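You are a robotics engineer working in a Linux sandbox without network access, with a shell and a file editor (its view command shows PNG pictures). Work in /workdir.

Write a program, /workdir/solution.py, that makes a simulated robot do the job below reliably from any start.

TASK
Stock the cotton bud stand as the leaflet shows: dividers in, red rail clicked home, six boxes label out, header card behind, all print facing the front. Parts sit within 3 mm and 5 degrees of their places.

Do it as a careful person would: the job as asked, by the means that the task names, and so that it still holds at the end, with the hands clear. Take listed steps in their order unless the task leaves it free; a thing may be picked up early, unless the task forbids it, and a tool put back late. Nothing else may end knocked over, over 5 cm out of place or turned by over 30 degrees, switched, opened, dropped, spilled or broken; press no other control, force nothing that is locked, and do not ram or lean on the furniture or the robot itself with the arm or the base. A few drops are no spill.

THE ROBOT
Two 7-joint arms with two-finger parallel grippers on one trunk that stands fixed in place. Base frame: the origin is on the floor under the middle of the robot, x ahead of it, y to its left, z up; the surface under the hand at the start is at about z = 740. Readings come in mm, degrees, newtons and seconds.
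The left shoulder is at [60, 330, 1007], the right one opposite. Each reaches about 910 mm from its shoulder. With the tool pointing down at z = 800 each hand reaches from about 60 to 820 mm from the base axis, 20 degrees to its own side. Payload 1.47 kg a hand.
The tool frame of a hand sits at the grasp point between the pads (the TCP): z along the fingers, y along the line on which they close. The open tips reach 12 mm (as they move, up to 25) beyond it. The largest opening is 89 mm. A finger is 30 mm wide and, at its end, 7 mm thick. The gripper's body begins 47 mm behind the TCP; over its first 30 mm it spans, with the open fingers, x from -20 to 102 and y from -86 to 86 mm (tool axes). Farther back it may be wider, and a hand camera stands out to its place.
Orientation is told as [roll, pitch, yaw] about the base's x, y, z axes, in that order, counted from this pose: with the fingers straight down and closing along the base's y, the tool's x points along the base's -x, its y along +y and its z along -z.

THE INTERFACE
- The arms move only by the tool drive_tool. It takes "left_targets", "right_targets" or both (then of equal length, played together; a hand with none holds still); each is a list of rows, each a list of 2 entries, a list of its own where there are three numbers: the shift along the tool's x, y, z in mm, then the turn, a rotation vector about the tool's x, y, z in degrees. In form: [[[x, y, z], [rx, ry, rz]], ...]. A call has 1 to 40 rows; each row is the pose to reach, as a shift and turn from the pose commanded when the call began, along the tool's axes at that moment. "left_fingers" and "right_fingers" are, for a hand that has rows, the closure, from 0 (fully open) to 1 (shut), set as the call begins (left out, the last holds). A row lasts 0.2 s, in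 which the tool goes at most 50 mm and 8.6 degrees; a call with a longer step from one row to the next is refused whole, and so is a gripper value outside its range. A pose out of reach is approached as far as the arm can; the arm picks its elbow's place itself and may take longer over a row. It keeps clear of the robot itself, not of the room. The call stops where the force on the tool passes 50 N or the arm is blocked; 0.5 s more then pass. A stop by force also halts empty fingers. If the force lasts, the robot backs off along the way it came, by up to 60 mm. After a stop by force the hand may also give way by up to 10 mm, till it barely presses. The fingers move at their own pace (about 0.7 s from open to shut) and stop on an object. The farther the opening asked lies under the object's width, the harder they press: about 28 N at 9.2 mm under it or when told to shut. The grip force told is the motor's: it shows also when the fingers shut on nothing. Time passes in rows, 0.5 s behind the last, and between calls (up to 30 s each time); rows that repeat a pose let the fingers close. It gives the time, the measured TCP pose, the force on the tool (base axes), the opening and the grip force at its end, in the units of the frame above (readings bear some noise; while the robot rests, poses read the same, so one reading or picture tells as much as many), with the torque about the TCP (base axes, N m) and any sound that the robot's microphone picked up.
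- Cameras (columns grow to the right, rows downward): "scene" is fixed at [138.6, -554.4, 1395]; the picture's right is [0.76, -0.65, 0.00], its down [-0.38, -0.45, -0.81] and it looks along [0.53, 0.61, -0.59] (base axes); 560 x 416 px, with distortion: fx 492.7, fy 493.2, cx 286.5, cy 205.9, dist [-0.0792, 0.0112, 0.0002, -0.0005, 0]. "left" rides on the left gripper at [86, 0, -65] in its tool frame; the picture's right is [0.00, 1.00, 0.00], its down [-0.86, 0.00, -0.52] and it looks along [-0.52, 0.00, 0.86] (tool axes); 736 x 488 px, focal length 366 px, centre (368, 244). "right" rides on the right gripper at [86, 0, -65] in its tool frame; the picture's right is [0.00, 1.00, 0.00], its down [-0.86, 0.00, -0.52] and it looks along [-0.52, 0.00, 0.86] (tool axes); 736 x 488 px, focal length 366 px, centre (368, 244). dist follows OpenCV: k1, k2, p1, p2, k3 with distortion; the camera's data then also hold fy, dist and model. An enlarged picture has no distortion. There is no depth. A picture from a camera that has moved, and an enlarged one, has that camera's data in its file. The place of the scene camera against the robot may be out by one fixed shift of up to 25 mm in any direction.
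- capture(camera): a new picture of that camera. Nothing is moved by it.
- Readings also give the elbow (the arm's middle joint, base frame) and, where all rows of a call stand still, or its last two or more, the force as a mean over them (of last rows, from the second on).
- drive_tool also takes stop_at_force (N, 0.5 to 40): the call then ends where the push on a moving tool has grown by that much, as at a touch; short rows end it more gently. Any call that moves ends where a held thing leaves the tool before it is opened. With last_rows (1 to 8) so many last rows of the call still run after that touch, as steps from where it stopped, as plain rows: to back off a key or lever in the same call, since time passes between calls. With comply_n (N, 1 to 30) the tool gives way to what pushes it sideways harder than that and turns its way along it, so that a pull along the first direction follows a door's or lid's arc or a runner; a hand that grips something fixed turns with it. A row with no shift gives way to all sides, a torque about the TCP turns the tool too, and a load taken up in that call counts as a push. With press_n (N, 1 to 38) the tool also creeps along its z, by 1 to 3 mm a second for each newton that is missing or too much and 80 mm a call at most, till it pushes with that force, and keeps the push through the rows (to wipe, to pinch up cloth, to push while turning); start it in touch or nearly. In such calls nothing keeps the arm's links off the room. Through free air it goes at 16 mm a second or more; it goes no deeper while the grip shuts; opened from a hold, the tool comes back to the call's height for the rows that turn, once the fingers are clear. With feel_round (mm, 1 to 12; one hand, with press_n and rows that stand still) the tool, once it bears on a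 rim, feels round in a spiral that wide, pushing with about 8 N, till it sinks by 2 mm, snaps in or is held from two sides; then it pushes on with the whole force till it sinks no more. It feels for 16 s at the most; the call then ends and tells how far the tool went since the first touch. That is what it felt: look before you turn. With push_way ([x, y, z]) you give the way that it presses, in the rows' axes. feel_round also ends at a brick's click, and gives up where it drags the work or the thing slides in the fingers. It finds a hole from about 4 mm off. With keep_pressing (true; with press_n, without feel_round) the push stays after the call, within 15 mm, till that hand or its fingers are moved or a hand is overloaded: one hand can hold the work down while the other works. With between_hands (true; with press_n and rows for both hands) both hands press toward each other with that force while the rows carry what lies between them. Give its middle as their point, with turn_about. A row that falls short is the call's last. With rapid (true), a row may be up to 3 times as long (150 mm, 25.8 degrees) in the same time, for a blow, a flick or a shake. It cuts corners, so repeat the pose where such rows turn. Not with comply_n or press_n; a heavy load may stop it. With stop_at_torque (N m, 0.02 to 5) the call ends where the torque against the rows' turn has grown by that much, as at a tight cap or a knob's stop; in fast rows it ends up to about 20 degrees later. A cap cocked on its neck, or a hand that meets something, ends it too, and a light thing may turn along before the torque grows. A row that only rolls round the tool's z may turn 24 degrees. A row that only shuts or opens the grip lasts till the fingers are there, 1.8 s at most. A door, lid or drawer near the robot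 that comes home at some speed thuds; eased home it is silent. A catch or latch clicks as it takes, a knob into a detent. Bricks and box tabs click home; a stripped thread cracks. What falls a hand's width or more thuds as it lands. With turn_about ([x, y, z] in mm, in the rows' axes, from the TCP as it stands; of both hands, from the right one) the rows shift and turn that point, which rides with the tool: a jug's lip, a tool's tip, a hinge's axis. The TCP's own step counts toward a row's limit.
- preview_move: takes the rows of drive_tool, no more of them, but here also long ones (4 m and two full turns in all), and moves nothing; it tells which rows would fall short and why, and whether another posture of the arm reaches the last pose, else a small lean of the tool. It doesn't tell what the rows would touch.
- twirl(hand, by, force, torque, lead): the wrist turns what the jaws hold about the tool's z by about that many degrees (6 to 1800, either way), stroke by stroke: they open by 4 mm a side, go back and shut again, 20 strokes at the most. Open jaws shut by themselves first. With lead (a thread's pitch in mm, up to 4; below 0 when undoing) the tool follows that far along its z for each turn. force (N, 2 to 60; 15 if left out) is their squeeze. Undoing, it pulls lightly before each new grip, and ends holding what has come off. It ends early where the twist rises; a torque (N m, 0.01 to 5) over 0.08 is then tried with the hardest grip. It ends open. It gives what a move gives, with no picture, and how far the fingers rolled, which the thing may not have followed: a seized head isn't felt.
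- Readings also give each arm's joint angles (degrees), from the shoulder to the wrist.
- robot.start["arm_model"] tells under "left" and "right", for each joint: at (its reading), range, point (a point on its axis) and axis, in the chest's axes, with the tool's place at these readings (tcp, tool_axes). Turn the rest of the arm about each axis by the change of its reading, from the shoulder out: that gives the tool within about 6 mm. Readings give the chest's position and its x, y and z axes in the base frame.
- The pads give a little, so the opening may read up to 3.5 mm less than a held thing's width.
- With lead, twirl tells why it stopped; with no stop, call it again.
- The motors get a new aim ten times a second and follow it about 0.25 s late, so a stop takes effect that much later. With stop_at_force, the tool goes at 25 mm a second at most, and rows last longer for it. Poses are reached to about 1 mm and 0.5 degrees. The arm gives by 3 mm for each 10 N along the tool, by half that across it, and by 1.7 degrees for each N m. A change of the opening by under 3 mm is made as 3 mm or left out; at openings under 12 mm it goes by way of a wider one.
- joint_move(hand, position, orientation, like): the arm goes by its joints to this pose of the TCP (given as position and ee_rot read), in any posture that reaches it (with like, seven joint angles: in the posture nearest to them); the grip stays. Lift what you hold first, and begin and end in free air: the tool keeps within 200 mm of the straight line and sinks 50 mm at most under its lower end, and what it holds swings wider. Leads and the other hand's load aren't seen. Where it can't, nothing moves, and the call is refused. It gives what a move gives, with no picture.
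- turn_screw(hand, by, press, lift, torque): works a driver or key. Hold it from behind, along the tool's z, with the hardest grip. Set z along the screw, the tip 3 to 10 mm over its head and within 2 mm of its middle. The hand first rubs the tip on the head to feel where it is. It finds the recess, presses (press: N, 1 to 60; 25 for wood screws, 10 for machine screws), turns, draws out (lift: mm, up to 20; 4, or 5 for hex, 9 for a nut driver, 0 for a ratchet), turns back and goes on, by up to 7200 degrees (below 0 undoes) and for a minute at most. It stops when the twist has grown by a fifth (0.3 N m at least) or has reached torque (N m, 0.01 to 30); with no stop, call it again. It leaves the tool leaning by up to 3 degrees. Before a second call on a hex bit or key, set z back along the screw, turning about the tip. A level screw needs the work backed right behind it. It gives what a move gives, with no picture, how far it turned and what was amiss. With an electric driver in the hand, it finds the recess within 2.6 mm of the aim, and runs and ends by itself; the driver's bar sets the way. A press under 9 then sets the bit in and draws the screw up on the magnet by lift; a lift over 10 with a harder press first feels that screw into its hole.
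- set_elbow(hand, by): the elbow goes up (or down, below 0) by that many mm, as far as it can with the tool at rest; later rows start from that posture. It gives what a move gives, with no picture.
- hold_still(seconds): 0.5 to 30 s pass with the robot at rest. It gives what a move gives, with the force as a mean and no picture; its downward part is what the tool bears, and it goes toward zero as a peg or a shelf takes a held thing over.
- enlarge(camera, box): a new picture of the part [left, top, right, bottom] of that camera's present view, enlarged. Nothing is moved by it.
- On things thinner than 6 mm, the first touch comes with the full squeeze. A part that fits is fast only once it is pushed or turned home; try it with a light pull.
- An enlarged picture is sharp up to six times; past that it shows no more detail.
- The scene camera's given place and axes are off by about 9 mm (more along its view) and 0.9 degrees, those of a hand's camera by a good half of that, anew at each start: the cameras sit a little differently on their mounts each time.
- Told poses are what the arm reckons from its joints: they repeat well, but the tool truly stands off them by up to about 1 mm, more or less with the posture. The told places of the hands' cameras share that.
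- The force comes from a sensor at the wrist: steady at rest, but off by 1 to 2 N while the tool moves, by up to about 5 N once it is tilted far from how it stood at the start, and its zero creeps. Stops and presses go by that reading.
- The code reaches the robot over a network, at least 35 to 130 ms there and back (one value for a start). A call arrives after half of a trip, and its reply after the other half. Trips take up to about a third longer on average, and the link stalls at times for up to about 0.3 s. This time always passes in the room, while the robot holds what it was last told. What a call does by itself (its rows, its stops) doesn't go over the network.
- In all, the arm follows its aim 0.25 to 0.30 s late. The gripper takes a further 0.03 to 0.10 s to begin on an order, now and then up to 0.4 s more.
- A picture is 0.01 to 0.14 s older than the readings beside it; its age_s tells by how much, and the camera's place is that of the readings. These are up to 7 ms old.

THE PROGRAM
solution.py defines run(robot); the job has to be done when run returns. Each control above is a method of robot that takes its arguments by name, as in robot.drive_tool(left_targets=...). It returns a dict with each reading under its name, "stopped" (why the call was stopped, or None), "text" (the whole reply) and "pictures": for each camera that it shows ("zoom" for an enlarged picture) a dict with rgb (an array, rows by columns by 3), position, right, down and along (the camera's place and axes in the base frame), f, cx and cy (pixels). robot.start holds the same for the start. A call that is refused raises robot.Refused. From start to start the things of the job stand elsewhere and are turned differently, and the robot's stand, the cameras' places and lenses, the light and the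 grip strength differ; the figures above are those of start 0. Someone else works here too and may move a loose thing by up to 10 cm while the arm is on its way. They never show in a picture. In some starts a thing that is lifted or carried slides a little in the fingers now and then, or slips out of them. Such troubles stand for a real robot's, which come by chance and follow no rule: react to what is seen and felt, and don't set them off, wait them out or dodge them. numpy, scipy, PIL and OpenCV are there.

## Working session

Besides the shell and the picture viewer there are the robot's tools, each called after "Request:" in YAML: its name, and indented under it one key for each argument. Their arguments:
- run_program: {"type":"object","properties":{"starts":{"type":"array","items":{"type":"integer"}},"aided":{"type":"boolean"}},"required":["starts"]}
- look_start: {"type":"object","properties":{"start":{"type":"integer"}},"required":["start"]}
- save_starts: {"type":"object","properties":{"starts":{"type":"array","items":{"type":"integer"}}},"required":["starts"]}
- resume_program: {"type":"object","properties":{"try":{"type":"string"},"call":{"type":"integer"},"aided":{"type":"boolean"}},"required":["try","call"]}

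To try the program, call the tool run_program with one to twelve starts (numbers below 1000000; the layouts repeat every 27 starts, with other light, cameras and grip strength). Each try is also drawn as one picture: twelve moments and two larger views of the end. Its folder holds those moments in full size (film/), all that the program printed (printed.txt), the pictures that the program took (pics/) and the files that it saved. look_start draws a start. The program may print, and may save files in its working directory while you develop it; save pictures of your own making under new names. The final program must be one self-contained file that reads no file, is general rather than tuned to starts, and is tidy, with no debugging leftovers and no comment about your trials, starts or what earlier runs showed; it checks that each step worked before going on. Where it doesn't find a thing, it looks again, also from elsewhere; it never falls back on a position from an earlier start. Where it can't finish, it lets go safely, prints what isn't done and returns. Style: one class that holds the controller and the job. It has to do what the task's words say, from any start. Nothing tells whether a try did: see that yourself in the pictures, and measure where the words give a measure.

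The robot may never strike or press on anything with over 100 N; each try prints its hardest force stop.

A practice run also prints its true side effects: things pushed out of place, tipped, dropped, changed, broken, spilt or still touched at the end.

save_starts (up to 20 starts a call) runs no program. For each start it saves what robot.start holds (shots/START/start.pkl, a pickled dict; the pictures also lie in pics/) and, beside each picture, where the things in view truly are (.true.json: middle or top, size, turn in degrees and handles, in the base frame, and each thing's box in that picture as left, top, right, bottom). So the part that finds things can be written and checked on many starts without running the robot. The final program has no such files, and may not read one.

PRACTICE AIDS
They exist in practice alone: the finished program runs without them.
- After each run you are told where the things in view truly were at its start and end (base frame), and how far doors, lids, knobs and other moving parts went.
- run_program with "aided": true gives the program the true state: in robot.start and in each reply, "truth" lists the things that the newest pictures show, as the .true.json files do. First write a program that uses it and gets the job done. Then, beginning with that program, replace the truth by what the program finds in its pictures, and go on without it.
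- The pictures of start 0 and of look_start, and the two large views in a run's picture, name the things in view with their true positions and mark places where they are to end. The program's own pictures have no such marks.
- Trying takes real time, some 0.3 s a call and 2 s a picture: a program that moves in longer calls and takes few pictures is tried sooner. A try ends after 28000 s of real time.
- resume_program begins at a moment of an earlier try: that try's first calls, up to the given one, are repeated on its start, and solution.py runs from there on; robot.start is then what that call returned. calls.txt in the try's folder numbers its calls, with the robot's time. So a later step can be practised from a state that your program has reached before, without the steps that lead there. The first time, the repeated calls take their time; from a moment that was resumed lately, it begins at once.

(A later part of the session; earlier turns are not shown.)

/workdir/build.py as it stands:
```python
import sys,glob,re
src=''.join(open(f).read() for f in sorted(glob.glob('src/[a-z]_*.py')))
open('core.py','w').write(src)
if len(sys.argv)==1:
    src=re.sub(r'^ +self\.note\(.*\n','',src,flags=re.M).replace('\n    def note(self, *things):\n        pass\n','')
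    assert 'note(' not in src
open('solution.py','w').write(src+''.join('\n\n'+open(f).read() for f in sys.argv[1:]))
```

```bash
cd /workdir && cat ev.sh lg.sh res.sh; cat dev/rec.py dev/try1.py; for s in 75; do W=200 ./ev.sh 044_start$s | tail -32; done
```

```text
#!/bin/bash
# ev.sh run from to : events only
awk -v a=${2:-0} -v b=${3:-99999} '/^[0-9]/{n=$1} n>=a && n<=b' runs/$1/log.txt | grep -E "# (plan|DROP|fallen|slid\?|close|hand over|stopped|check)|^RuntimeError|^[A-Za-z]*Error" | awk '/slid\?|fallen\?/{k=$1 $3; if(k==p) next; p=k} {print}' | sed -E 's/  +/ /g; s/\[ /[/g; s/RuntimeError: /!! /' | cut -c1-${W:-150}
#!/bin/bash
# lg.sh run from to : compact log
grep -v -E 'hold_still|capture|enlarge' runs/$1/log.txt | awk -v a=${2:-0} -v b=${3:-99999} '$1>=a && $1<=b' | sed -E 's/ q \[[^]]*\]//; s/drive_tool/dr/; s/joint_move/jm/; s/  +/ /g; s/\[ /[/g; s/the force on the tool changed.*/TOUCH/' | cut -c1-${W:-230}
#!/bin/bash
# res.sh run call [tail]: build with resume from snapshot
sed "s#^RESUME = None#RESUME = '/workdir/runs/$1/snap$2.pkl'#" ${3:-dev/try1.py} > /tmp/tail.py; python build.py dev/rec.py /tmp/tail.py
import pickle, time, traceback
np.set_printoptions(precision=2, suppress=True, linewidth=200)
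class Rec:
    """records every call and reply for offline replay"""
    def __init__(s, robot):
        s.robot = robot; s.Refused = robot.Refused; s.start = robot.start; s.n = 0; s.truth = robot.start.get('truth')
        s.f = open('calls.pkl', 'wb'); pickle.dump(robot.start, s.f); s.log = open('log.txt', 'w')
    def __getattr__(s, name):
        def call(**kw):
            s.n += 1
            try:
                r = getattr(s.robot, name)(**kw)
            except s.Refused as e:
                pickle.dump((name, kw, str(e)), s.f); s.f.flush(); s.say('REFUSED', name, e); raise
            pickle.dump((name, kw, r), s.f); s.f.flush()
            if r.get('truth'): s.truth = r['truth']
            h = kw.get('hand') or kw.get('camera') or ('left' if 'left_targets' in kw else 'right' if 'right_targets' in kw else None)
            if name in ('capture', 'enlarge') or not h: s.say(' ', name, h or '')
            else:
                extra = [l for l in r['text'].split('\n') if 'heard' in l.lower() or 'click' in l.lower() or 'thud' in l.lower() or 'short' in l.lower()]
                s.say(' ', name, h, 't', r['time_s'], r[h + '_position'], r[h + '_ee_rot'], 'q', [round(a) for a in r[h + '_joint angles']], 'F', r[h + '_wrist_force'], 'w', r[h + '_grip_width'], r[h + '_grip_force'], (r['stopped'] or '')[:70], extra or '')
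            return r
        return call
    def say(s, *a):
        print(s.n, *a, file=s.log, flush=True)
def desc(t):
    if isinstance(t, Record) and hasattr(t, 'pose'):
        p = t.pose; e = Rotation.from_matrix(p[:3, :3]).as_euler('xyz', degrees=True)
        return f'[{t.name} {p[:3,3].round(1)} {e.round(1)} s={t.score:.2f} n={t.count}]'
    return round(t, 2) if isinstance(t, float) else t
def snap(s, r, **more):
    pickle.dump(dict({k: v for k, v in vars(s).items() if k not in ('robot', 'note', 'state', 'dropping', 'draw_stand')}, start0=r.start, **more), open(f'snap{r.n}.pkl', 'wb'))
RESUME = None
import os, builtins
cv2.setNumThreads(1)
try:
    import threadpoolctl; threadpoolctl.threadpool_limits(1)
except Exception: pass
class Dev(Stocker):
    def note(s, *a): s.robot.say('#', *map(desc, a))
    def advance(s):
        snap(s, s.robot)
        try: return super().advance()
        except Exception: s.note(traceback.format_exc(-3)); raise
def begin(robot, cls):
    r = Rec(robot)
    if RESUME:
        d = pickle.load(open(RESUME, 'rb')); r.start = d.pop('start0'); r.n = int(RESUME.split('snap')[1][:-4])
        s = cls(r); vars(s).update(d); s.state = robot.start
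        s.settle(); s.aimed = {h: s.tool(h) for h in HANDS}
    else: s = cls(r)
    return s
def run(robot):
    s = begin(robot, Dev)
    try: s.work()
    finally: print('cpu', round(time.process_time()), 'calls', s.robot.n)
319 # stopped 1.5 [0.27 0.58 2.61 2.93 0.09 -0.05]
324 # check [box 2 [732.7 -152.7 806.6] [0.2 -0.1 -86.5] s=0.97 n=340] [0.23 -0.33 0.99 0.1 -0.02 -0.23] 2.87
324 # plan box 5 left 3.96 26 43 [0. 0. 73.44 0. 180. 0. ]
331 # close look [box 5 [682.1 233.6 740.3] [-0.1 0.1 -84.3] s=0.97 n=161]
350 # stopped 1.68 [0.67 0.68 5.4 9.92 -0.22 -0.19]
355 # check [box 5 [655. -42.6 758.8] [-0.3 -0.1 -86.1] s=0.92 n=321] [0.47 -1.67 1. -0.44 -0.1 0.16] 2.52
355 # plan box 4 left 3.99 26 43 [0. 0. 73.44 180. 0. 0. ]
360 # close look [box 4 [606.9 210.6 740.5] [0.2 -0.1 90.2] s=0.97 n=161]
379 # stopped 1.33 [0.16 1.12 5.15 10.37 -0.09 0.01]
384 # check [box 4 [649.7 72. 758.5] [1. 0.2 -86.2] s=0.92 n=346] [-0.32 -0.08 0.2 0.75 0.18 0.01] 2.45
384 # plan box 1 right 4.02 26 43 [0. 0. 73.44 180. 0. 0. ]
393 # close look [box 1 [438. -298.6 740.6] [0. -0. 82.8] s=0.88 n=161]
410 # stopped 1.17 [-0.11 1.24 4.98 10.31 0.13 0.05]
415 # check [box 1 [663.7 -157. 758. ] [0.4 0. -86.2] s=0.92 n=373] [-0.03 -1.08 0.35 0.41 0.07 0.09] 3.0
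415 # plan card left 6.0 34 4 [-93.86 0. 142.04 169.14 0. 61.56]
425 # close look [card [796.5 362. 770.7] [-0.6 -13.7 -7.4] s=0.52 n=39] [card rest [687. 357. 739.8] [0. 0. -7.2] s=0.90 n=53]
451 # stopped -0.46 [1.23 1. 0.21 0.52 -0.41 -0.11]
456 # check [card [772.8 -35.2 775.1] [-1.5 0.2 -86.4] s=0.80 n=76] [-0.52 1.15 -1.02 -1.37 0.14 -0.18] 0.0
!! the left hand did not get through
!! the stand is not where it was
489 # slid? [stand [588.8 -102.8 739.5] [0.7 0.2 -55.5] s=0.34 n=7245]
!! the stand is not to be found
511 # slid? [stand [587.9 -103.2 739.8] [0.3 0.2 -55.8] s=0.34 n=7370]
!! the stand is not to be found
535 # slid? [stand [592.5 -103.4 740.3] [-0.3 0.3 -53.8] s=0.54 n=7594]
!! the stand is not to be found
557 # slid? [stand [589.2 -104.8 739.5] [0.2 0.3 -55.4] s=0.43 n=3515]
!! the stand is not to be found
585 # slid? [stand [593.3 -102.3 739.5] [-0.1 -0. -53.9] s=0.58 n=7876]
!! the stand is not to be found
607 # slid? [stand [588.1 -102.9 739.7] [0.4 0.1 -55.6] s=0.36 n=5093]
!! the stand is not to be found
```

View /workdir/runs/044_start75/film.png

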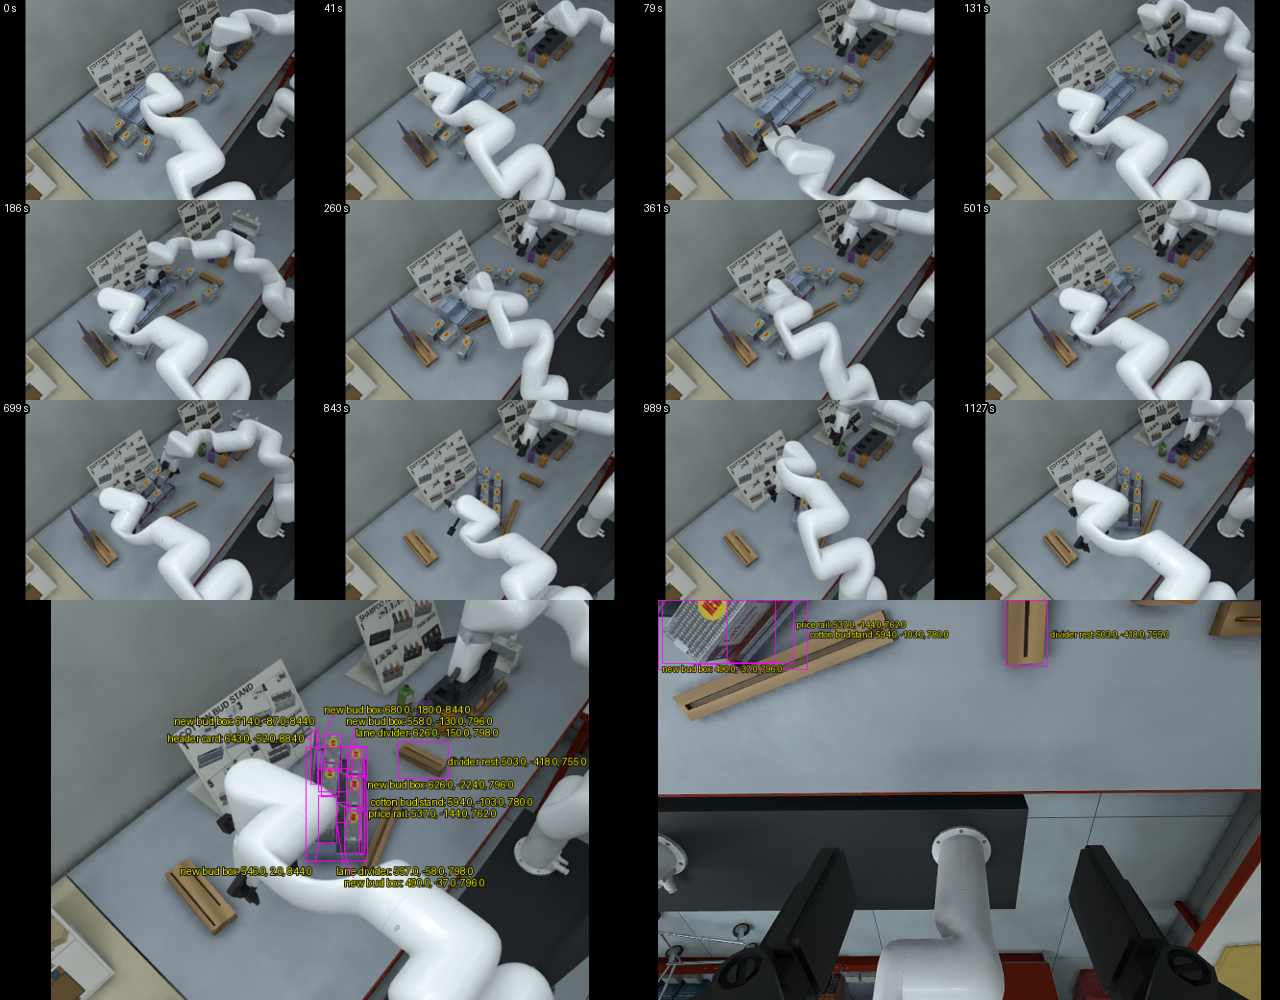

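```bash
cd /workdir && W=200 ./lg.sh 044_start75 415 468; ls runs/044_start75/
```

```text
415 # stand 14 [stand [701. -39.3 739.4] [0.1 -0. -86.3] s=0.77 n=1960] [0.12 1.08 -0.13 0.04 0.04 0.03]
415 # check [box 1 [663.7 -157. 758. ] [0.4 0. -86.2] s=0.92 n=373] [-0.03 -1.08 0.35 0.41 0.07 0.09] 3.0
415 # plan card left 6.0 34 4 [-93.86 0. 142.04 169.14 0. 61.56]
416 dr right t 756.5 [615.5, -159.6, 873.0] [-10.1, 0.3, 93.7] F [-0.2, 0.5, -0.2] w 65.1 0.0 
417 jm right t 758.0 [546.8, -287.0, 1068.0] [17.6, -23.4, 35.1] F [-0.7, 0.3, -0.4] w 65.1 0.1 
418 dr right t 759.4 [546.9, -287.5, 1067.3] [17.7, -23.3, 35.1] F [-0.7, -0.1, -0.5] w 88.9 0.0 
419 dr left t 761.3 [537.9, 205.5, 1072.4] [-15.2, -24.4, -38.2] F [-0.1, 0.1, 0.3] w 24.4 0.0 
420 dr left t 762.6 [558.8, 226.8, 1072.3] [-15.2, -24.3, -38.2] F [-0.1, -0.1, 0.6] w 24.4 0.1 
421 jm left t 764.4 [632.2, 443.3, 994.4] [31.8, 15.2, -94.4] F [-0.3, 0.2, 0.4] w 24.4 0.0 
422 jm left t 766.2 [596.8, 388.5, 950.9] [-0.3, 54.0, 172.7] F [-0.6, 0.5, 0.4] w 24.4 0.1 
423 dr left t 767.6 [627.4, 384.9, 918.8] [-0.1, 54.0, 172.9] F [0.0, 0.4, 0.7] w 24.4 0.0 
425 # close look [card [796.5 362. 770.7] [-0.6 -13.7 -7.4] s=0.52 n=39] [card rest [687. 357. 739.8] [0. 0. -7.2] s=0.90 n=53]
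426 dr left t 769.9 [627.1, 384.6, 918.8] [-0.1, 54.0, 172.9] F [-0.2, 0.6, 0.5] w 24.4 0.0 
427 dr left t 773.5 [672.9, 378.9, 886.2] [-0.1, 54.0, 172.9] F [-0.2, 0.4, 0.6] w 24.4 0.2 
428 dr left t 775.2 [672.8, 379.1, 886.0] [-0.1, 54.0, 172.9] F [-0.3, 0.5, 0.4] w 4.0 25.4 
429 dr left t 777.3 [672.6, 379.0, 918.0] [-0.1, 53.9, 172.9] F [-0.1, 0.3, 0.0] w 4.0 26.0 
430 dr left t 778.6 [672.0, 378.9, 946.2] [-0.1, 54.0, 172.8] F [-0.2, 0.5, 0.2] w 4.0 25.2 
431 dr left t 783.8 [701.9, 375.3, 977.8] [-0.1, 54.0, 172.9] F [-0.3, 0.4, 0.1] w 4.0 25.9 
432 dr left t 787.6 [701.3, 146.2, 1056.0] [-15.9, 41.1, 83.5] F [-0.4, 0.5, 0.1] w 4.0 25.6 
433 dr left t 790.2 [736.6, 57.8, 1039.3] [-15.9, 41.1, 83.5] F [-0.4, -0.2, -0.1] w 4.0 25.5 
436 # stand 14 [stand [700.9 -40.6 740.7] [0.1 -0.1 -86.2] s=0.86 n=2785] [0.23 0.85 -1.41 -0.01 -0.04 -0.12]
436 # measured [stand [701. -40.5 740.8] [0. -0.1 -86.3] s=0.98 n=1315] [card [772.5 -37.7 904.8] [12. -2.9 -86.5] s=0.92 n=138] [-1.15 0.51 0.71 0.04 -0.76 -0. ]
437 dr left t 793.8 [737.0, 54.3, 1040.9] [-15.9, 40.3, 83.5] F [-0.2, 0.2, -0.2] w 4.0 25.7 
438 dr left t 799.2 [766.2, 56.6, 952.0] [0.3, 41.4, 94.0] F [0.0, 0.1, -0.3] w 4.0 25.6 
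441 # stand 14 [stand [700.7 -39.9 740.1] [-0.2 0. -86.2] s=0.85 n=2529] [-0.35 1.37 -1.13 0.08 0.01 0.03]
441 # measured [stand [700.6 -40. 740.4] [-0.2 0.1 -86.2] s=0.98 n=1315] [card [772.2 -40.2 812.6] [-0.2 -2.3 -86.2] s=0.74 n=102] [0.69 0.04 -0.13 -0.02 -0.27 0.05]
442 dr left t 802.6 [766.2, 56.6, 952.9] [0.7, 40.8, 94.2] F [-0.2, 0.2, -0.1] w 4.0 25.2 
443 dr left t 803.5 [766.8, 55.1, 952.7] [0.7, 40.8, 94.2] F [-0.4, 0.0, -0.1] w 4.0 25.4 
444 dr left t 804.3 [768.0, 56.2, 952.4] [0.7, 40.9, 94.2] F [-0.2, -0.1, -0.1] w 4.0 26.0 
445 dr left t 805.2 [767.9, 56.1, 952.5] [0.7, 40.9, 94.2] F [-0.2, 0.0, -0.2] w 4.0 25.6 
446 dr left t 806.0 [766.3, 56.4, 952.8] [0.6, 40.9, 94.2] F [-0.6, 0.1, -0.3] w 4.0 25.3 
447 dr left t 807.8 [766.9, 56.0, 945.3] [0.4, 40.8, 94.1] F [0.2, 0.0, -0.2] w 4.0 25.7 
448 dr left t 810.5 [766.8, 60.7, 945.5] [0.6, 41.2, 94.1] F [-0.1, -1.4, 0.0] w 4.0 25.4 
449 dr left t 811.9 [766.9, 56.2, 944.3] [0.5, 39.4, 93.9] F [0.5, -1.7, -0.3] w 4.0 25.5 
450 dr left t 816.0 [765.6, 55.2, 919.7] [-0.4, 39.1, 93.4] F [-0.1, 0.2, 0.8] w 4.0 25.2 
451 dr left t 817.5 [765.8, 54.9, 918.9] [-0.4, 39.3, 93.4] F [0.0, 0.2, 1.6] w 4.0 25.7 stopped in row 3 (left hand): TOUCH
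451 # stopped -0.46 [1.23 1. 0.21 0.52 -0.41 -0.11]
452 dr left t 819.0 [765.3, 54.9, 918.5] [-0.6, 38.7, 93.4] F [-0.2, 0.0, 0.4] w 18.0 0.0 
453 dr left t 821.6 [762.3, 84.7, 955.8] [-0.6, 38.7, 93.4] F [-0.1, 0.0, 0.2] w 18.0 0.0 
456 # stand 14 [stand [700.7 -40.4 740. ] [-0.2 0. -86.1] s=0.85 n=2522] [-0.73 1.56 -1.36 0.13 0.02 0.01]
456 # check [card [772.8 -35.2 775.1] [-1.5 0.2 -86.4] s=0.80 n=76] [-0.52 1.15 -1.02 -1.37 0.14 -0.18] 0.0
457 dr left t 825.9 [706.8, 88.8, 956.5] [-1.0, 38.7, 94.2] F [7.6, 5.2, 1.0] w 19.1 4.1 
457 # Traceback (most recent call last):
459 dr left t 829.6 [707.9, 88.5, 965.9] [-0.5, 38.3, 94.4] F [1.7, 0.4, 1.6] w 18.5 0.8 stopped in row 3 (left hand): TOUCH
460 jm left t 832.1 [562.1, 47.7, 915.0] [7.8, 4.7, 171.6] F [-0.1, 0.0, 0.5] w 18.0 0.2 
461 jm left t 834.5 [508.3, 190.6, 1066.8] [23.3, -21.4, -82.1] F [0.2, -0.1, 0.9] w 18.0 0.0 
462 dr left t 836.3 [508.1, 190.7, 1065.9] [23.2, -21.4, -82.0] F [-0.1, 0.2, 0.2] w 88.9 0.1 
465 # stand 14 [stand [700.4 -39.3 738.8] [0.1 0.3 -85.5] s=0.18 n=3108] [0.39 0.22 0.62 0.15 0.01 -0.08]
465 # stand 110 [stand [595.5 -99.7 740. ] [-0.1 0.5 -57.6] s=0.30 n=2734] [-1.26 1.35 0.1 0.07 0.06 -0.14]
465 # Traceback (most recent call last):
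467 jm right t 844.0 [498.0, -257.4, 1037.7] [13.6, -28.8, 30.7] F [-0.4, 0.1, -0.4] w 88.9 0.1 
468 dr left t 845.3 [508.2, 190.6, 1066.1] [23.2, -21.4, -82.0] F [0.0, 0.0, 0.3] w 88.9 0.1 
calls.pkl
calls.txt
film
film.png
log.txt
pics
printed.txt
snap0.pkl
snap100.pkl
snap155.pkl
snap193.pkl
snap264.pkl
snap294.pkl
snap324.pkl
snap355.pkl
snap384.pkl
snap415.pkl
snap45.pkl
snap456.pkl
snap459.pkl
snap466.pkl
snap490.pkl
snap512.pkl
snap536.pkl
snap558.pkl
snap586.pkl
snap65.pkl
solution.py
```

```bash
cd /workdir && for s in 87 94 96; do echo == $s; W=170 ./ev.sh 044_start$s | tail -22; done
```

```text
== 87
50 # close look [right divider [483.7 -268.3 746.4] [-0.1 0. 10.3] s=0.94 n=80] [divider rest [483.9 -268.4 739.9] [0. 0. 10.4] s=0.92 n=61]
74 # stopped 0.15 [0.34 0.07 0.21 -0.26 -0.18 0. ]
79 # check [right divider [647.2 50.6 746.4] [-0.2 -0. -7.2] s=0.92 n=149] [0.04 0.06 0.07 -0.1 -0.09 -0.07] 0.0
79 # plan card left 1.09 42 4 [0. 0. 172.61 180. 0. 0. ]
87 # close look [card [514.7 532.1 745.4] [0.3 0. 13.2] s=0.57 n=62] [card rest [519.6 512.4 740. ] [0.1 -0. 13.2] s=0.91 n=49] [left divider [522.6 492.9 745.6] [0.1 -0.
99 # plan left divider left 3.12 34 4 [-33.19 0. 61. 173.87 0. 46.59]
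105 # close look [left divider [524.3 491.6 746. ] [0. 0. 13.3] s=0.92 n=70] [card rest [519.6 510.9 740.1] [0.1 -0. 13.3] s=0.84 n=27] [card [620.6 555.4 771.4] [-0.7 -1
!! the left divider slipped out of the fingers
136 # fallen? [left divider [507.9 487.3 759.4] [-1.5 12.1 13.1] s=0.97 n=617]
!! the left divider is not to be found
160 # fallen? [left divider [528.7 495.1 861.7] [-178.6 -11.9 -166.9] s=0.60 n=699]
!! the left divider is not to be found
186 # fallen? [left divider [348.8 747.8 760.3] [35.3 -6.5 -12.9] s=0.38 n=518]
!! the left divider is not to be found
210 # fallen? [left divider [489.8 390.7 822. ] [0.2 -0.7 84. ] s=0.57 n=471]
!! the left divider is not to be found
235 # fallen? [left divider [528.7 495.4 861.8] [-178.1 -12. -167.4] s=0.61 n=731]
!! the left divider is not to be found
258 # fallen? [left divider [528.8 495.1 861.9] [-178.5 -12. -166.9] s=0.64 n=732]
!! the left divider is not to be found
282 # fallen? [left divider [407.8 366.2 897.8] [53.6 -3.3 86.7] s=0.29 n=761]
!! the left divider is not to be found
== 94
152 # plan rail right 1.97 15 6 [0. 0. 41.72 0. 180. 0. ]
160 # close look [rail [516.2 -30.4 744.8] [0.1 0. -85.8] s=0.95 n=89] [rail rest [516.3 -31.3 740. ] [0. -0.1 -85.8] s=0.90 n=43]
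186 # stopped 0.05 [0.56 0.4 1.05 -0.3 -0.13 -0.12]
193 # check [rail [610.6 15.6 745.9] [-0.3 0.1 -90.1] s=0.88 n=140] [0.16 -0.05 -0.28 -0.35 0.23 -0.02] 0.0
211 # plan box 5 left 1.82 42 43 [-5.36 0. 57.99 178.46 0. 23.49]
217 # close look [box 5 [411.1 158.3 740.9] [0.1 0. -74.9] s=0.90 n=120]
232 # stopped 0.9 [0.76 0.09 0.91 -0.18 -0.12 0.26]
237 # check [box 5 [701.6 15.2 807.1] [0.1 -0. -87.5] s=0.86 n=328] [1.12 0.41 1.09 -0.04 -0.17 0.21] 2.87
237 # plan box 2 left 0.9 42 43 [0. 0. 57.44 180. 0. 0. ]
244 # close look [box 2 [754.1 304.1 740.3] [-0.2 0. -108.4] s=0.84 n=161]
!! the box 2 slipped out of the fingers
272 # slid? [box 2 [704.4 305.3 739. ] [0. 0.1 -130.7] s=0.37 n=1287]
272 # fallen? [box 2 [746.1 269.9 761.8] [90.9 0.2 -131.4] s=0.84 n=1254]
272 # plan box 2 left 10.41 34 76 [17.83 3.92 38. 90. -0. -0. ]
278 # close look [box 2 [746.1 269.9 762.3] [90.9 0. -131.1] s=0.75 n=199]
!! the left hand did not get through
!! the left hand has no free route
!! there is no room to set the box 2 down
!! there is no room to set the box 2 down
!! there is no room to set the box 2 down
!! there is no room to set the box 2 down
!! there is no room to set the box 2 down
== 96
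358 # plan box 2 left 5.49 18 43 [-7.73 0. 80.92 176.69 0. 34.35]
367 # close look [box 2 [581.1 287.8 740.8] [0. -0. 83.8] s=0.86 n=120]
386 # stopped 1.08 [0.72 1.29 4.95 10.43 -0.21 -0.24]
391 # check [box 2 [675.6 -132.4 759.1] [0.2 -0.1 -81. ] s=0.84 n=347] [-1.47 -0.08 0.32 0.23 0.03 0.09] 2.56
391 # plan card left 4.63 42 4 [-35.88 0. 176.65 169.14 0. 61.56]
398 # close look [card [788.2 417.8 771.1] [-0.4 -11.6 -18.2] s=0.70 n=84] [card rest [679. 431.9 740.2] [0.1 -0. -18.4] s=0.89 n=39]
!! the card cannot be brought to its place as it is held
409 # hand over [-24.62 -0.14 176.93 -170.45 -0.06 -57.58] [0. 0. 17.39 0. -0. -180. ]
426 # hand over [0. 0. 17.39 0. -0. -180. ] [-91.29 0. 119.79 173.87 0. 46.59]
!! the fingers did not close on the card
439 # hand over [-0.13 0.15 14.33 -0.67 -0.11 179.87] [-91.29 0. 119.79 173.87 0. 46.59]
!! the right hand did not get through
445 # hand over [-0.13 0.15 14.33 -0.67 -0.11 179.87] [-91.29 0. 119.79 173.87 0. 46.59]
!! the fingers did not close on the card
458 # hand over [-0.37 0.16 13.4 -0.48 -0.07 179.79] [-91.29 0. 119.79 173.87 0. 46.59]
!! the fingers did not close on the card
473 # hand over [-0.62 0.23 12.39 -0.51 -0.15 179.78] [-91.29 0. 119.79 173.87 0. 46.59]
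!! the right hand did not get through
479 # hand over [-0.62 0.23 12.39 -0.51 -0.15 179.78] [-91.29 0. 119.79 173.87 0. 46.59]
!! the fingers did not close on the card
492 # hand over [-0.83 0.3 11.8 -0.41 -0.16 179.77] [-91.29 0. 119.79 173.87 0. 46.59]
!! the fingers did not close on the card
```

View /workdir/runs/044_start87/film.png

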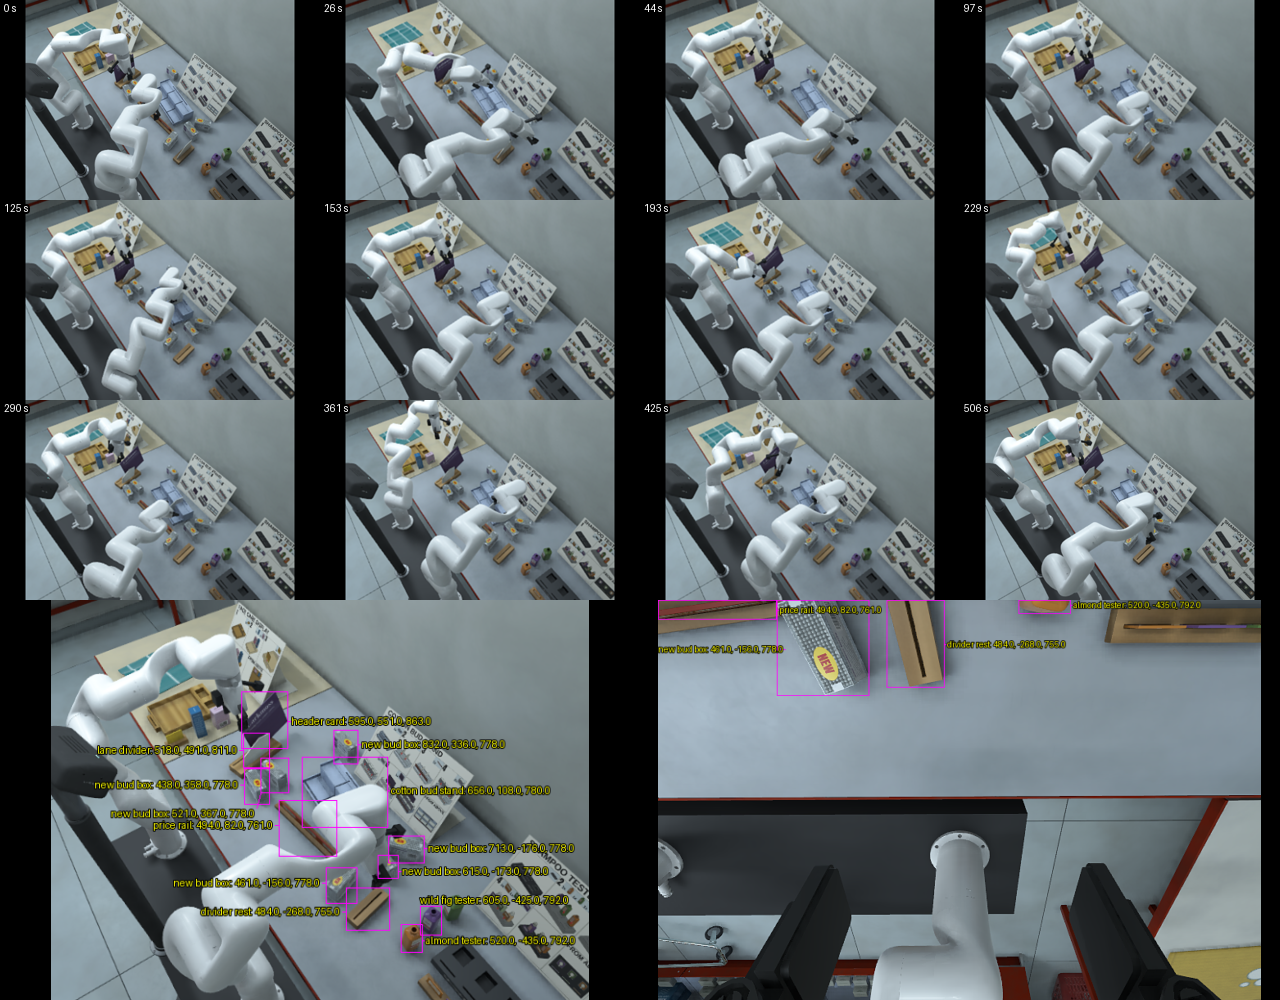

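```bash
cd /workdir && W=190 ./lg.sh 044_start94 245 252; echo ...; W=190 ./lg.sh 044_start94 272 298; echo; W=190 ./lg.sh 044_start96 399 445
```

```text
245 dr left t 418.5 [754.0, 304.4, 861.5] [0.0, -0.1, 71.4] F [0.2, 0.2, 0.1] w 65.4 0.1 
246 dr left t 422.6 [754.0, 303.7, 797.8] [-0.1, -0.2, 71.3] F [0.3, 0.3, 0.2] w 65.4 0.1 
247 dr left t 424.0 [753.9, 303.8, 797.5] [0.0, -0.1, 71.7] F [-0.1, -0.1, 0.8] w 43.3 18.8 
248 dr left t 425.3 [753.8, 304.2, 811.6] [0.0, -0.1, 71.7] F [0.1, 0.3, -1.1] w 43.3 19.1 
249 dr left t 426.5 [753.8, 304.0, 839.6] [0.0, -0.1, 71.7] F [0.0, 0.3, -0.8] w 43.3 19.0 
250 dr left t 428.2 [744.0, 272.9, 874.6] [-0.3, -0.2, 71.8] F [0.3, 0.2, 0.4] w 38.8 0.0 stopped in row 5 (left hand): the held thing left the tool; the comman 
250 # Traceback (most recent call last):
252 dr left t 433.4 [743.7, 273.3, 933.4] [-0.2, -0.2, 71.8] F [0.3, 0.1, -0.2] w 38.8 0.0 
...
272 # slid? [box 2 [704.4 305.3 739. ] [0. 0.1 -130.7] s=0.37 n=1287]
272 # slid? [box 2 [704.5 305.1 738.7] [0. -0.1 49.3] s=0.37 n=1306]
272 # slid? [box 2 [610.4 195.1 740. ] [-0.1 0. -82.4] s=0.35 n=956]
272 # slid? [box 2 [794.8 177.5 740.4] [0. 0. 77.] s=0.34 n=1304]
272 # slid? [box 2 [791.6 171.5 740.2] [0.1 -0. 71. ] s=0.34 n=1175]
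272 # slid? [box 2 [707.5 260.4 739.6] [0.3 0.1 -40.3] s=0.33 n=1473]
272 # slid? [box 2 [610.6 195. 740. ] [0.1 -0. 97.9] s=0.32 n=974]
272 # slid? [box 2 [659.2 322.7 740.1] [-0. -0. -171.1] s=0.29 n=1066]
272 # slid? [box 2 [634.1 322.3 740.1] [0. -0.1 -20.3] s=0.28 n=1059]
272 # slid? [box 2 [706.4 330.4 739.5] [-0. -0.1 -0.2] s=0.26 n=1086]
272 # slid? [box 2 [597. 324.4 739.5] [0. 0. 91.5] s=0.25 n=710]
272 # slid? [box 2 [727. 330.6 739.8] [-0. -0. -171.4] s=0.24 n=1069]
272 # fallen? [box 2 [746.1 269.9 761.8] [90.9 0.2 -131.4] s=0.84 n=1254]
272 # plan box 2 left 10.41 34 76 [17.83 3.92 38. 90. -0. -0. ]
273 jm right t 487.8 [399.7, -330.6, 1159.9] [-0.2, 0.0, -179.9] F [0.3, -0.2, -0.6] w 88.9 0.1 
274 dr left t 489.1 [684.2, 243.7, 1050.2] [14.1, 12.1, -45.0] F [0.3, -0.1, 0.4] w 88.5 0.2 
275 jm left t 492.7 [709.0, 257.2, 931.4] [-8.8, 0.1, 178.5] F [0.2, 0.2, 0.3] w 88.5 0.0 
276 jm left t 496.2 [705.3, 282.0, 821.0] [-0.8, -0.3, 48.7] F [0.1, 0.4, 0.3] w 88.5 0.0 
278 # close look [box 2 [746.1 269.9 762.3] [90.9 0. -131.1] s=0.75 n=199]
279 dr left t 498.5 [705.3, 282.0, 821.2] [-0.8, -0.3, 48.8] F [0.2, 0.2, 0.2] w 88.5 0.0 
280 dr left t 502.1 [705.9, 281.4, 765.8] [-0.8, -0.3, 48.8] F [0.1, 0.2, 0.3] w 88.5 0.1 
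281 dr left t 503.8 [705.9, 281.6, 765.8] [-0.9, 0.1, 48.8] F [-0.3, 0.5, 0.7] w 76.0 16.4 
282 dr left t 505.1 [705.5, 281.8, 780.1] [-0.9, 0.1, 48.8] F [-0.1, 0.2, -0.8] w 76.0 17.1 
283 dr left t 506.3 [705.3, 281.2, 807.7] [-0.9, 0.1, 48.8] F [0.3, 0.3, -0.8] w 76.0 17.0 
284 dr left t 524.9 [685.3, 258.5, 855.4] [-0.8, 0.1, 48.8] F [0.0, 0.4, -0.8] w 76.0 17.1 
285 dr left t 528.9 [566.7, 123.4, 951.9] [-0.9, 0.1, 48.8] F [0.1, 0.2, -0.6] w 76.0 16.3 
286 dr left t 537.7 [356.9, 18.1, 898.0] [-175.2, 90.0, 37.1] F [0.4, 0.3, -0.7] w 76.0 16.4 
287 dr left t 539.0 [356.8, 17.8, 874.3] [-170.6, 89.9, 41.7] F [0.2, 0.2, -0.6] w 76.0 15.6 ["left hand out of reach, approached as far as the arm can: row 3 (row 3: the arm would meet the 
287 # Traceback (most recent call last):
289 dr left t 544.1 [356.8, 17.8, 933.8] [-175.3, 90.0, 37.0] F [0.1, 0.3, -0.7] w 76.0 16.4 
289 # Traceback (most recent call last):
291 dr left t 580.1 [357.5, 17.7, 993.3] [-176.5, 89.9, 35.8] F [0.1, 0.2, -0.5] w 76.0 16.4 
291 # Traceback (most recent call last):
292 # Traceback (most recent call last):
293 # Traceback (most recent call last):
294 # Traceback (most recent call last):
295 # Traceback (most recent call last):
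296 dr left t 595.9 [357.1, 17.3, 873.4] [-172.6, 90.0, 39.7] F [0.3, 0.2, -0.4] w 76.0 16.1 ["left hand out of reach, approached as far as the arm can: row 25 (row 25: the arm would meet th
297 dr left t 597.4 [357.1, 17.3, 873.5] [-172.1, 90.0, 40.2] F [0.2, 0.1, 0.2] w 88.5 0.1 
298 dr left t 600.1 [316.0, -8.3, 873.8] [-162.2, 90.0, 50.0] F [0.3, 0.4, 0.4] w 88.5 0.1 

399 dr left t 722.7 [673.6, 455.8, 976.2] [-0.1, 51.7, 161.7] F [0.2, 0.1, -0.5] w 24.4 0.0 
400 dr left t 726.7 [720.3, 439.5, 936.7] [0.0, 51.7, 161.7] F [0.2, 0.0, -0.1] w 24.4 0.1 
401 dr left t 728.3 [721.3, 439.9, 936.5] [-0.5, 51.7, 161.3] F [0.7, 0.9, -0.3] w 4.1 26.0 
402 dr left t 730.3 [720.3, 440.0, 968.6] [0.0, 51.7, 161.7] F [0.1, -0.1, -0.7] w 4.1 25.7 
403 dr left t 731.5 [720.6, 439.7, 996.8] [-0.1, 51.7, 161.6] F [0.1, 0.1, -0.6] w 4.1 25.6 
404 dr left t 732.8 [749.5, 429.7, 996.3] [0.0, 51.6, 161.7] F [0.1, -0.3, -0.8] w 4.1 25.5 
405 dr left t 737.5 [730.3, 30.9, 1076.2] [-15.9, 41.3, 88.9] F [0.2, 0.5, -0.6] w 4.1 25.6 
408 # stand 14 [stand [702. -13. 740.3] [0. 0.1 -81.1] s=0.84 n=2706] [-0.44 0.6 -0.38 0.03 0.09 -0.25]
408 # measured [stand [701.9 -13. 740.3] [0. 0.1 -81. ] s=0.99 n=2966] [card [772.1 -3.3 905.5] [11.9 -5. -81.5] s=0.93 n=148] [-3.05 -0.09 1.06 -0.06 -2.67 -0.06]
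408 # Traceback (most recent call last):
409 # hand over [-24.62 -0.14 176.93 -170.45 -0.06 -57.58] [0. 0. 17.39 0. -0. -180. ]
410 jm right t 745.7 [399.6, -330.4, 1159.6] [-0.1, 0.2, 179.9] F [-0.7, -0.4, 0.5] w 88.7 0.2 
411 dr right t 747.5 [400.2, -330.4, 1160.0] [-0.1, 0.2, 179.9] F [-0.7, 0.0, 0.4] w 23.5 0.0 
412 dr left t 748.8 [729.6, 30.1, 1108.2] [-15.8, 41.2, 89.0] F [0.1, 0.5, -0.9] w 4.1 25.4 
413 dr left t 756.4 [484.7, 79.6, 1070.0] [57.7, -53.7, -142.3] F [0.0, 0.6, -1.1] w 4.1 24.9 
414 jm right t 758.6 [407.7, -207.8, 1101.6] [-25.1, 32.1, -121.7] F [0.5, -0.5, 0.7] w 23.5 0.1 
415 jm right t 760.9 [462.1, -166.4, 1110.8] [64.3, 56.1, -29.8] F [0.4, 0.4, 0.1] w 23.5 0.1 
418 # measured [stand [701.9 -13. 740.3] [0. 0.1 -81. ] s=0.99 n=2966] [card [471.4 -98.2 1091.8] [-115.5 56.4 -30.2] s=0.76 n=118] [-0.17 -0.18 -1.28 -0.03 0.1 0.17]
419 dr right t 763.1 [460.8, -168.4, 1109.9] [64.2, 56.1, -30.4] F [0.3, 0.8, -0.1] w 23.5 0.1 
420 dr right t 768.3 [474.0, -81.1, 1088.0] [64.7, 56.5, -29.9] F [0.8, 0.8, -0.1] w 23.5 0.1 
421 dr right t 769.9 [473.2, -81.4, 1087.9] [64.8, 56.5, -29.9] F [1.0, 1.2, 0.4] w 4.1 25.7 
422 dr left t 771.3 [485.1, 79.8, 1070.2] [57.6, -53.7, -141.8] F [0.1, 0.5, -0.6] w 18.0 0.1 
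423 dr left t 774.3 [475.0, 132.0, 1088.4] [57.7, -53.7, -141.8] F [-0.1, 0.4, -0.6] w 18.0 0.1 
424 dr left t 775.5 [475.1, 163.1, 1088.6] [57.7, -53.7, -141.8] F [0.2, 0.4, -1.3] w 18.0 0.2 
425 jm left t 777.0 [423.0, 204.8, 1102.8] [35.5, -17.3, -161.7] F [0.3, 0.8, -0.4] w 18.0 0.2 
426 jm left t 778.5 [399.5, 329.9, 1160.9] [0.0, 0.3, -179.9] F [0.6, 0.5, 0.2] w 18.0 0.1 
426 # hand over [0. 0. 17.39 0. -0. -180. ] [-91.29 0. 119.79 173.87 0. 46.59]
427 dr left t 780.0 [399.7, 330.0, 1160.0] [0.0, 0.2, -179.9] F [0.6, 0.4, 0.0] w 24.1 0.0 
428 dr right t 781.0 [491.9, -64.6, 1058.9] [58.6, 53.9, -37.2] F [0.8, 0.9, 0.0] w 4.1 25.0 
429 jm left t 782.5 [400.3, 215.7, 1095.9] [35.7, -25.3, -164.4] F [0.2, 0.8, -0.8] w 24.1 0.0 
430 jm left t 784.1 [461.1, 183.1, 1113.0] [74.6, -58.8, -162.2] F [0.1, 0.5, -1.2] w 24.1 0.1 
431 dr left t 785.3 [460.2, 153.0, 1113.5] [74.6, -58.7, -162.2] F [-0.1, 0.6, -1.1] w 24.1 0.1 
434 # measured [stand [701.9 -13. 740.3] [0. 0.1 -81. ] s=0.99 n=2966] [card [489.5 -77.9 1063.3] [-122.1 53.8 -37.9] s=0.77 n=74] [0.03 -0.17 3.05 -0.07 0.42 0.12]
435 dr left t 787.5 [461.8, 155.3, 1110.9] [74.6, -58.7, -162.2] F [0.3, 1.0, -1.0] w 24.1 0.1 
436 dr left t 792.5 [468.3, 80.1, 1100.8] [75.3, -58.6, -162.6] F [0.0, 0.8, -0.9] w 24.1 0.1 stopped in row 22 (left hand): TOUCH
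437 dr left t 793.7 [467.6, 79.9, 1100.7] [75.3, -58.6, -163.1] F [0.1, 0.7, -1.1] w 24.1 0.1 
438 dr left t 797.4 [462.5, 155.9, 1111.4] [75.5, -59.0, -163.6] F [0.0, 0.7, -1.1] w 24.1 0.0 
438 # Traceback (most recent call last):
439 # hand over [-0.13 0.15 14.33 -0.67 -0.11 179.87] [-91.29 0. 119.79 173.87 0. 46.59]
440 dr left t 800.7 [463.0, 185.5, 1111.4] [75.5, -59.0, -164.0] F [-0.2, 1.0, -1.0] w 24.1 0.1 
441 jm left t 802.2 [401.5, 217.8, 1095.6] [35.9, -25.4, -165.2] F [0.4, 0.8, -0.5] w 24.1 0.0 
442 jm left t 803.8 [399.8, 330.0, 1160.4] [0.0, 0.0, 180.0] F [0.3, 0.6, 0.0] w 24.1 0.1 
443 dr left t 805.0 [399.9, 329.8, 1160.0] [0.0, -0.1, -180.0] F [0.4, 0.5, -0.1] w 24.1 0.0 
444 dr right t 805.8 [492.3, -68.5, 1059.3] [58.6, 53.9, -37.2] F [0.4, 0.8, -0.1] w 4.1 25.8 
444 # Traceback (most recent call last):
445 # hand over [-0.13 0.15 14.33 -0.67 -0.11 179.87] [-91.29 0. 119.79 173.87 0. 46.59]
```

```bash
cd /workdir && grep -E "^(286|287|296) " runs/044_start94/log.txt | cut -c1-700; cat dev/again.py | head -60; ls runs/044_start94/*.pkl | tr '\n' ' '; grep -h -o "the arm would meet[^)]*" runs/*/log.txt | sort | uniq -c
```

```text
286   drive_tool left t 537.7 [356.9, 18.1, 898.0] [-175.2, 90.0, 37.1] q [108, 70, -40, 95, 136, -75, -39] F [0.4, 0.3, -0.7] w 76.0 16.4  
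287   drive_tool left t 539.0 [356.8, 17.8, 874.3] [-170.6, 89.9, 41.7] q [107, 73, -38, 93, 137, -75, -38] F [0.2, 0.2, -0.6] w 76.0 15.6  ["left hand out of reach, approached as far as the arm can: row 3 (row 3: the arm would meet the robot's body; short by 8.0 mm and 0.0 degrees)"]
287 # Traceback (most recent call last):
296   drive_tool left t 595.9 [357.1, 17.3, 873.4] [-172.6, 90.0, 39.7] q [106, 73, -38, 92, 137, -75, -38] F [0.3, 0.2, -0.4] w 76.0 16.1  ["left hand out of reach, approached as far as the arm can: row 25 (row 25: the arm would meet the robot's body; short by 4.0 mm and 0.0 degrees)"]
"""python -m dev.again KINDS WHAT runs... : repeats the logged close looks / measurements / checks with the present code"""
from dev.off import *
import re
T=r'\[([a-z0-9 ]+?) \[([^]]*)\] \[([^]]*)\] s=([\d.]+) n=(\d+)\]'
def things(line): return [Record(name=m[0],pose=frame(*Rotation.from_euler('xyz',np.array(m[2].split(),float),degrees=True).as_matrix().T,np.array(m[1].split(),float)),score=float(m[3]),count=int(m[4])) for m in re.findall(T,line)]
def load_snap(d,n,start):
    D=pickle.load(open(f'runs/{d}/snap{n}.pkl','rb'));D.pop('start0');s=Stocker(Record(start=start,Refused=ValueError));vars(s).update(D)
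    for t in s.things.values(): t.model=SHAPES[t.kind];t.missed=()
    for sl in s.slots:
        if sl.part: sl.part.model=SHAPES[sl.part.kind]
    s.restock();return s
def each(d,kinds,what):
    s0,K=fresh(d);start=s0.robot.start
    sn=sorted(int(f.split('snap')[1][:-4]) for f in glob.glob(f'runs/{d}/snap*.pkl'));hand=tool=None;looked={}
    for line in open(f'runs/{d}/log.txt'):
        w=line.split()
        if len(w)<3 or w[1]!='#': continue
        n=int(w[0])
        if w[2]=='plan':
            hand=re.search(r' (left|right) [\d.]+ ',line).group(1);depth,width=map(float,line.split('[')[0].split()[-2:])
        if w[2] not in('close','measured','check'): continue
        old=things(line);part=old[1] if w[2]=='measured' else old[0]
        if w[2] not in what or not any(k in part.name for k in kinds): continue
        s=load_snap(d,max(m for m in sn if m<n),start)
        if part.name not in s.things: continue
        p=s.things[part.name]
        if w[2]=='close':
            if gap(p.pose,part.pose)[0]>150: continue
            new=s.refine(s.group(p),[view_at(s,K,n)])[0]
        else:
            if K[n][0]!='enlarge' or K[n-1][0]!='capture': continue
            hand=K[n-1][1]['camera'];V=[view_at(s,K,m) for m in(n-1,n)];feed=list(V);s.picture=lambda *a:feed.pop(0);s.settle=lambda:None
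            notes=[];s.note=lambda *a:notes.append(a)
            if w[2]=='measured':
                s.things['stand'].pose=old[0].pose
                step=np.array(line.rsplit('[',1)[1].strip('] \n').split(),float);s.lay(p,part.pose@inv(from_step(step))) if p.astray else None;p.pose=part.pose@inv(from_step(step));p.rest=None
                s.held=Record(hand=hand,part=p,grasp=Record(tool=inv(p.pose)@s.tool(hand),depth=depth,width=width))
                try: s.measure()
                except RuntimeError as e: print('  ',e)
                new=[a for a in notes if a[0]=='measured'][-1][2]
            else:
                slot=next(sl for sl in s.slots if sl.sits is None);slot.part=p;s.lay(p,s.things['stand'].pose@slot.place);s.held=None
                s.sits(slot,s.sight_stand(hand));new=[a for a in notes if a[0]=='check'][-1][1]
        yield n,w[2],part,new,s
if __name__=='__main__':
    kinds,what=sys.argv[1].split(','),sys.argv[2].split(',')
    for d in sys.argv[3:]:
        d=d.split('/')[-1]
        for n,k,old,new,s in each(d,kinds,what):
            print(d,n,k,old.name,f'{old.score:.2f}/{old.count} -> {new.score:.2f}/{new.count}',to_step(inv(old.pose)@new.pose).round(1),flush=True)
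runs/044_start94/calls.pkl runs/044_start94/snap0.pkl runs/044_start94/snap152.pkl runs/044_start94/snap193.pkl runs/044_start94/snap237.pkl runs/044_start94/snap252.pkl runs/044_start94/snap289.pkl runs/044_start94/snap291.pkl runs/044_start94/snap292.pkl runs/044_start94/snap293.pkl runs/044_start94/snap294.pkl runs/044_start94/snap295.pkl runs/044_start94/snap47.pkl runs/044_start94/snap84.pkl       1 the arm would meet the other arm; short by 10.0 mm and 0.0 degrees
      1 the arm would meet the other arm; short by 10.0 mm and 3.0 degrees
      1 the arm would meet the other arm; short by 11.0 mm and 0.0 degrees
      1 the arm would meet the other arm; short by 5.0 mm and 0.0 degrees
      1 the arm would meet the robot's body; short by 1.0 mm and 3.0 degrees
      1 the arm would meet the robot's body; short by 1.0 mm and 4.0 degrees
      3 the arm would meet the robot's body; short by 10.0 mm and 0.0 degrees
      1 the arm would meet the robot's body; short by 12.0 mm and 0.0 degrees
      1 the arm would meet the robot's body; short by 2.0 mm and 3.0 degrees
      1 the arm would meet the robot's body; short by 2.0 mm and 4.0 degrees
      2 the arm would meet the robot's body; short by 4.0 mm and 0.0 degrees
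      1 the arm would meet the robot's body; short by 6.0 mm and 0.0 degrees
      3 the arm would meet the robot's body; short by 7.0 mm and 0.0 degrees
      2 the arm would meet the robot's body; short by 8.0 mm and 0.0 degrees
```

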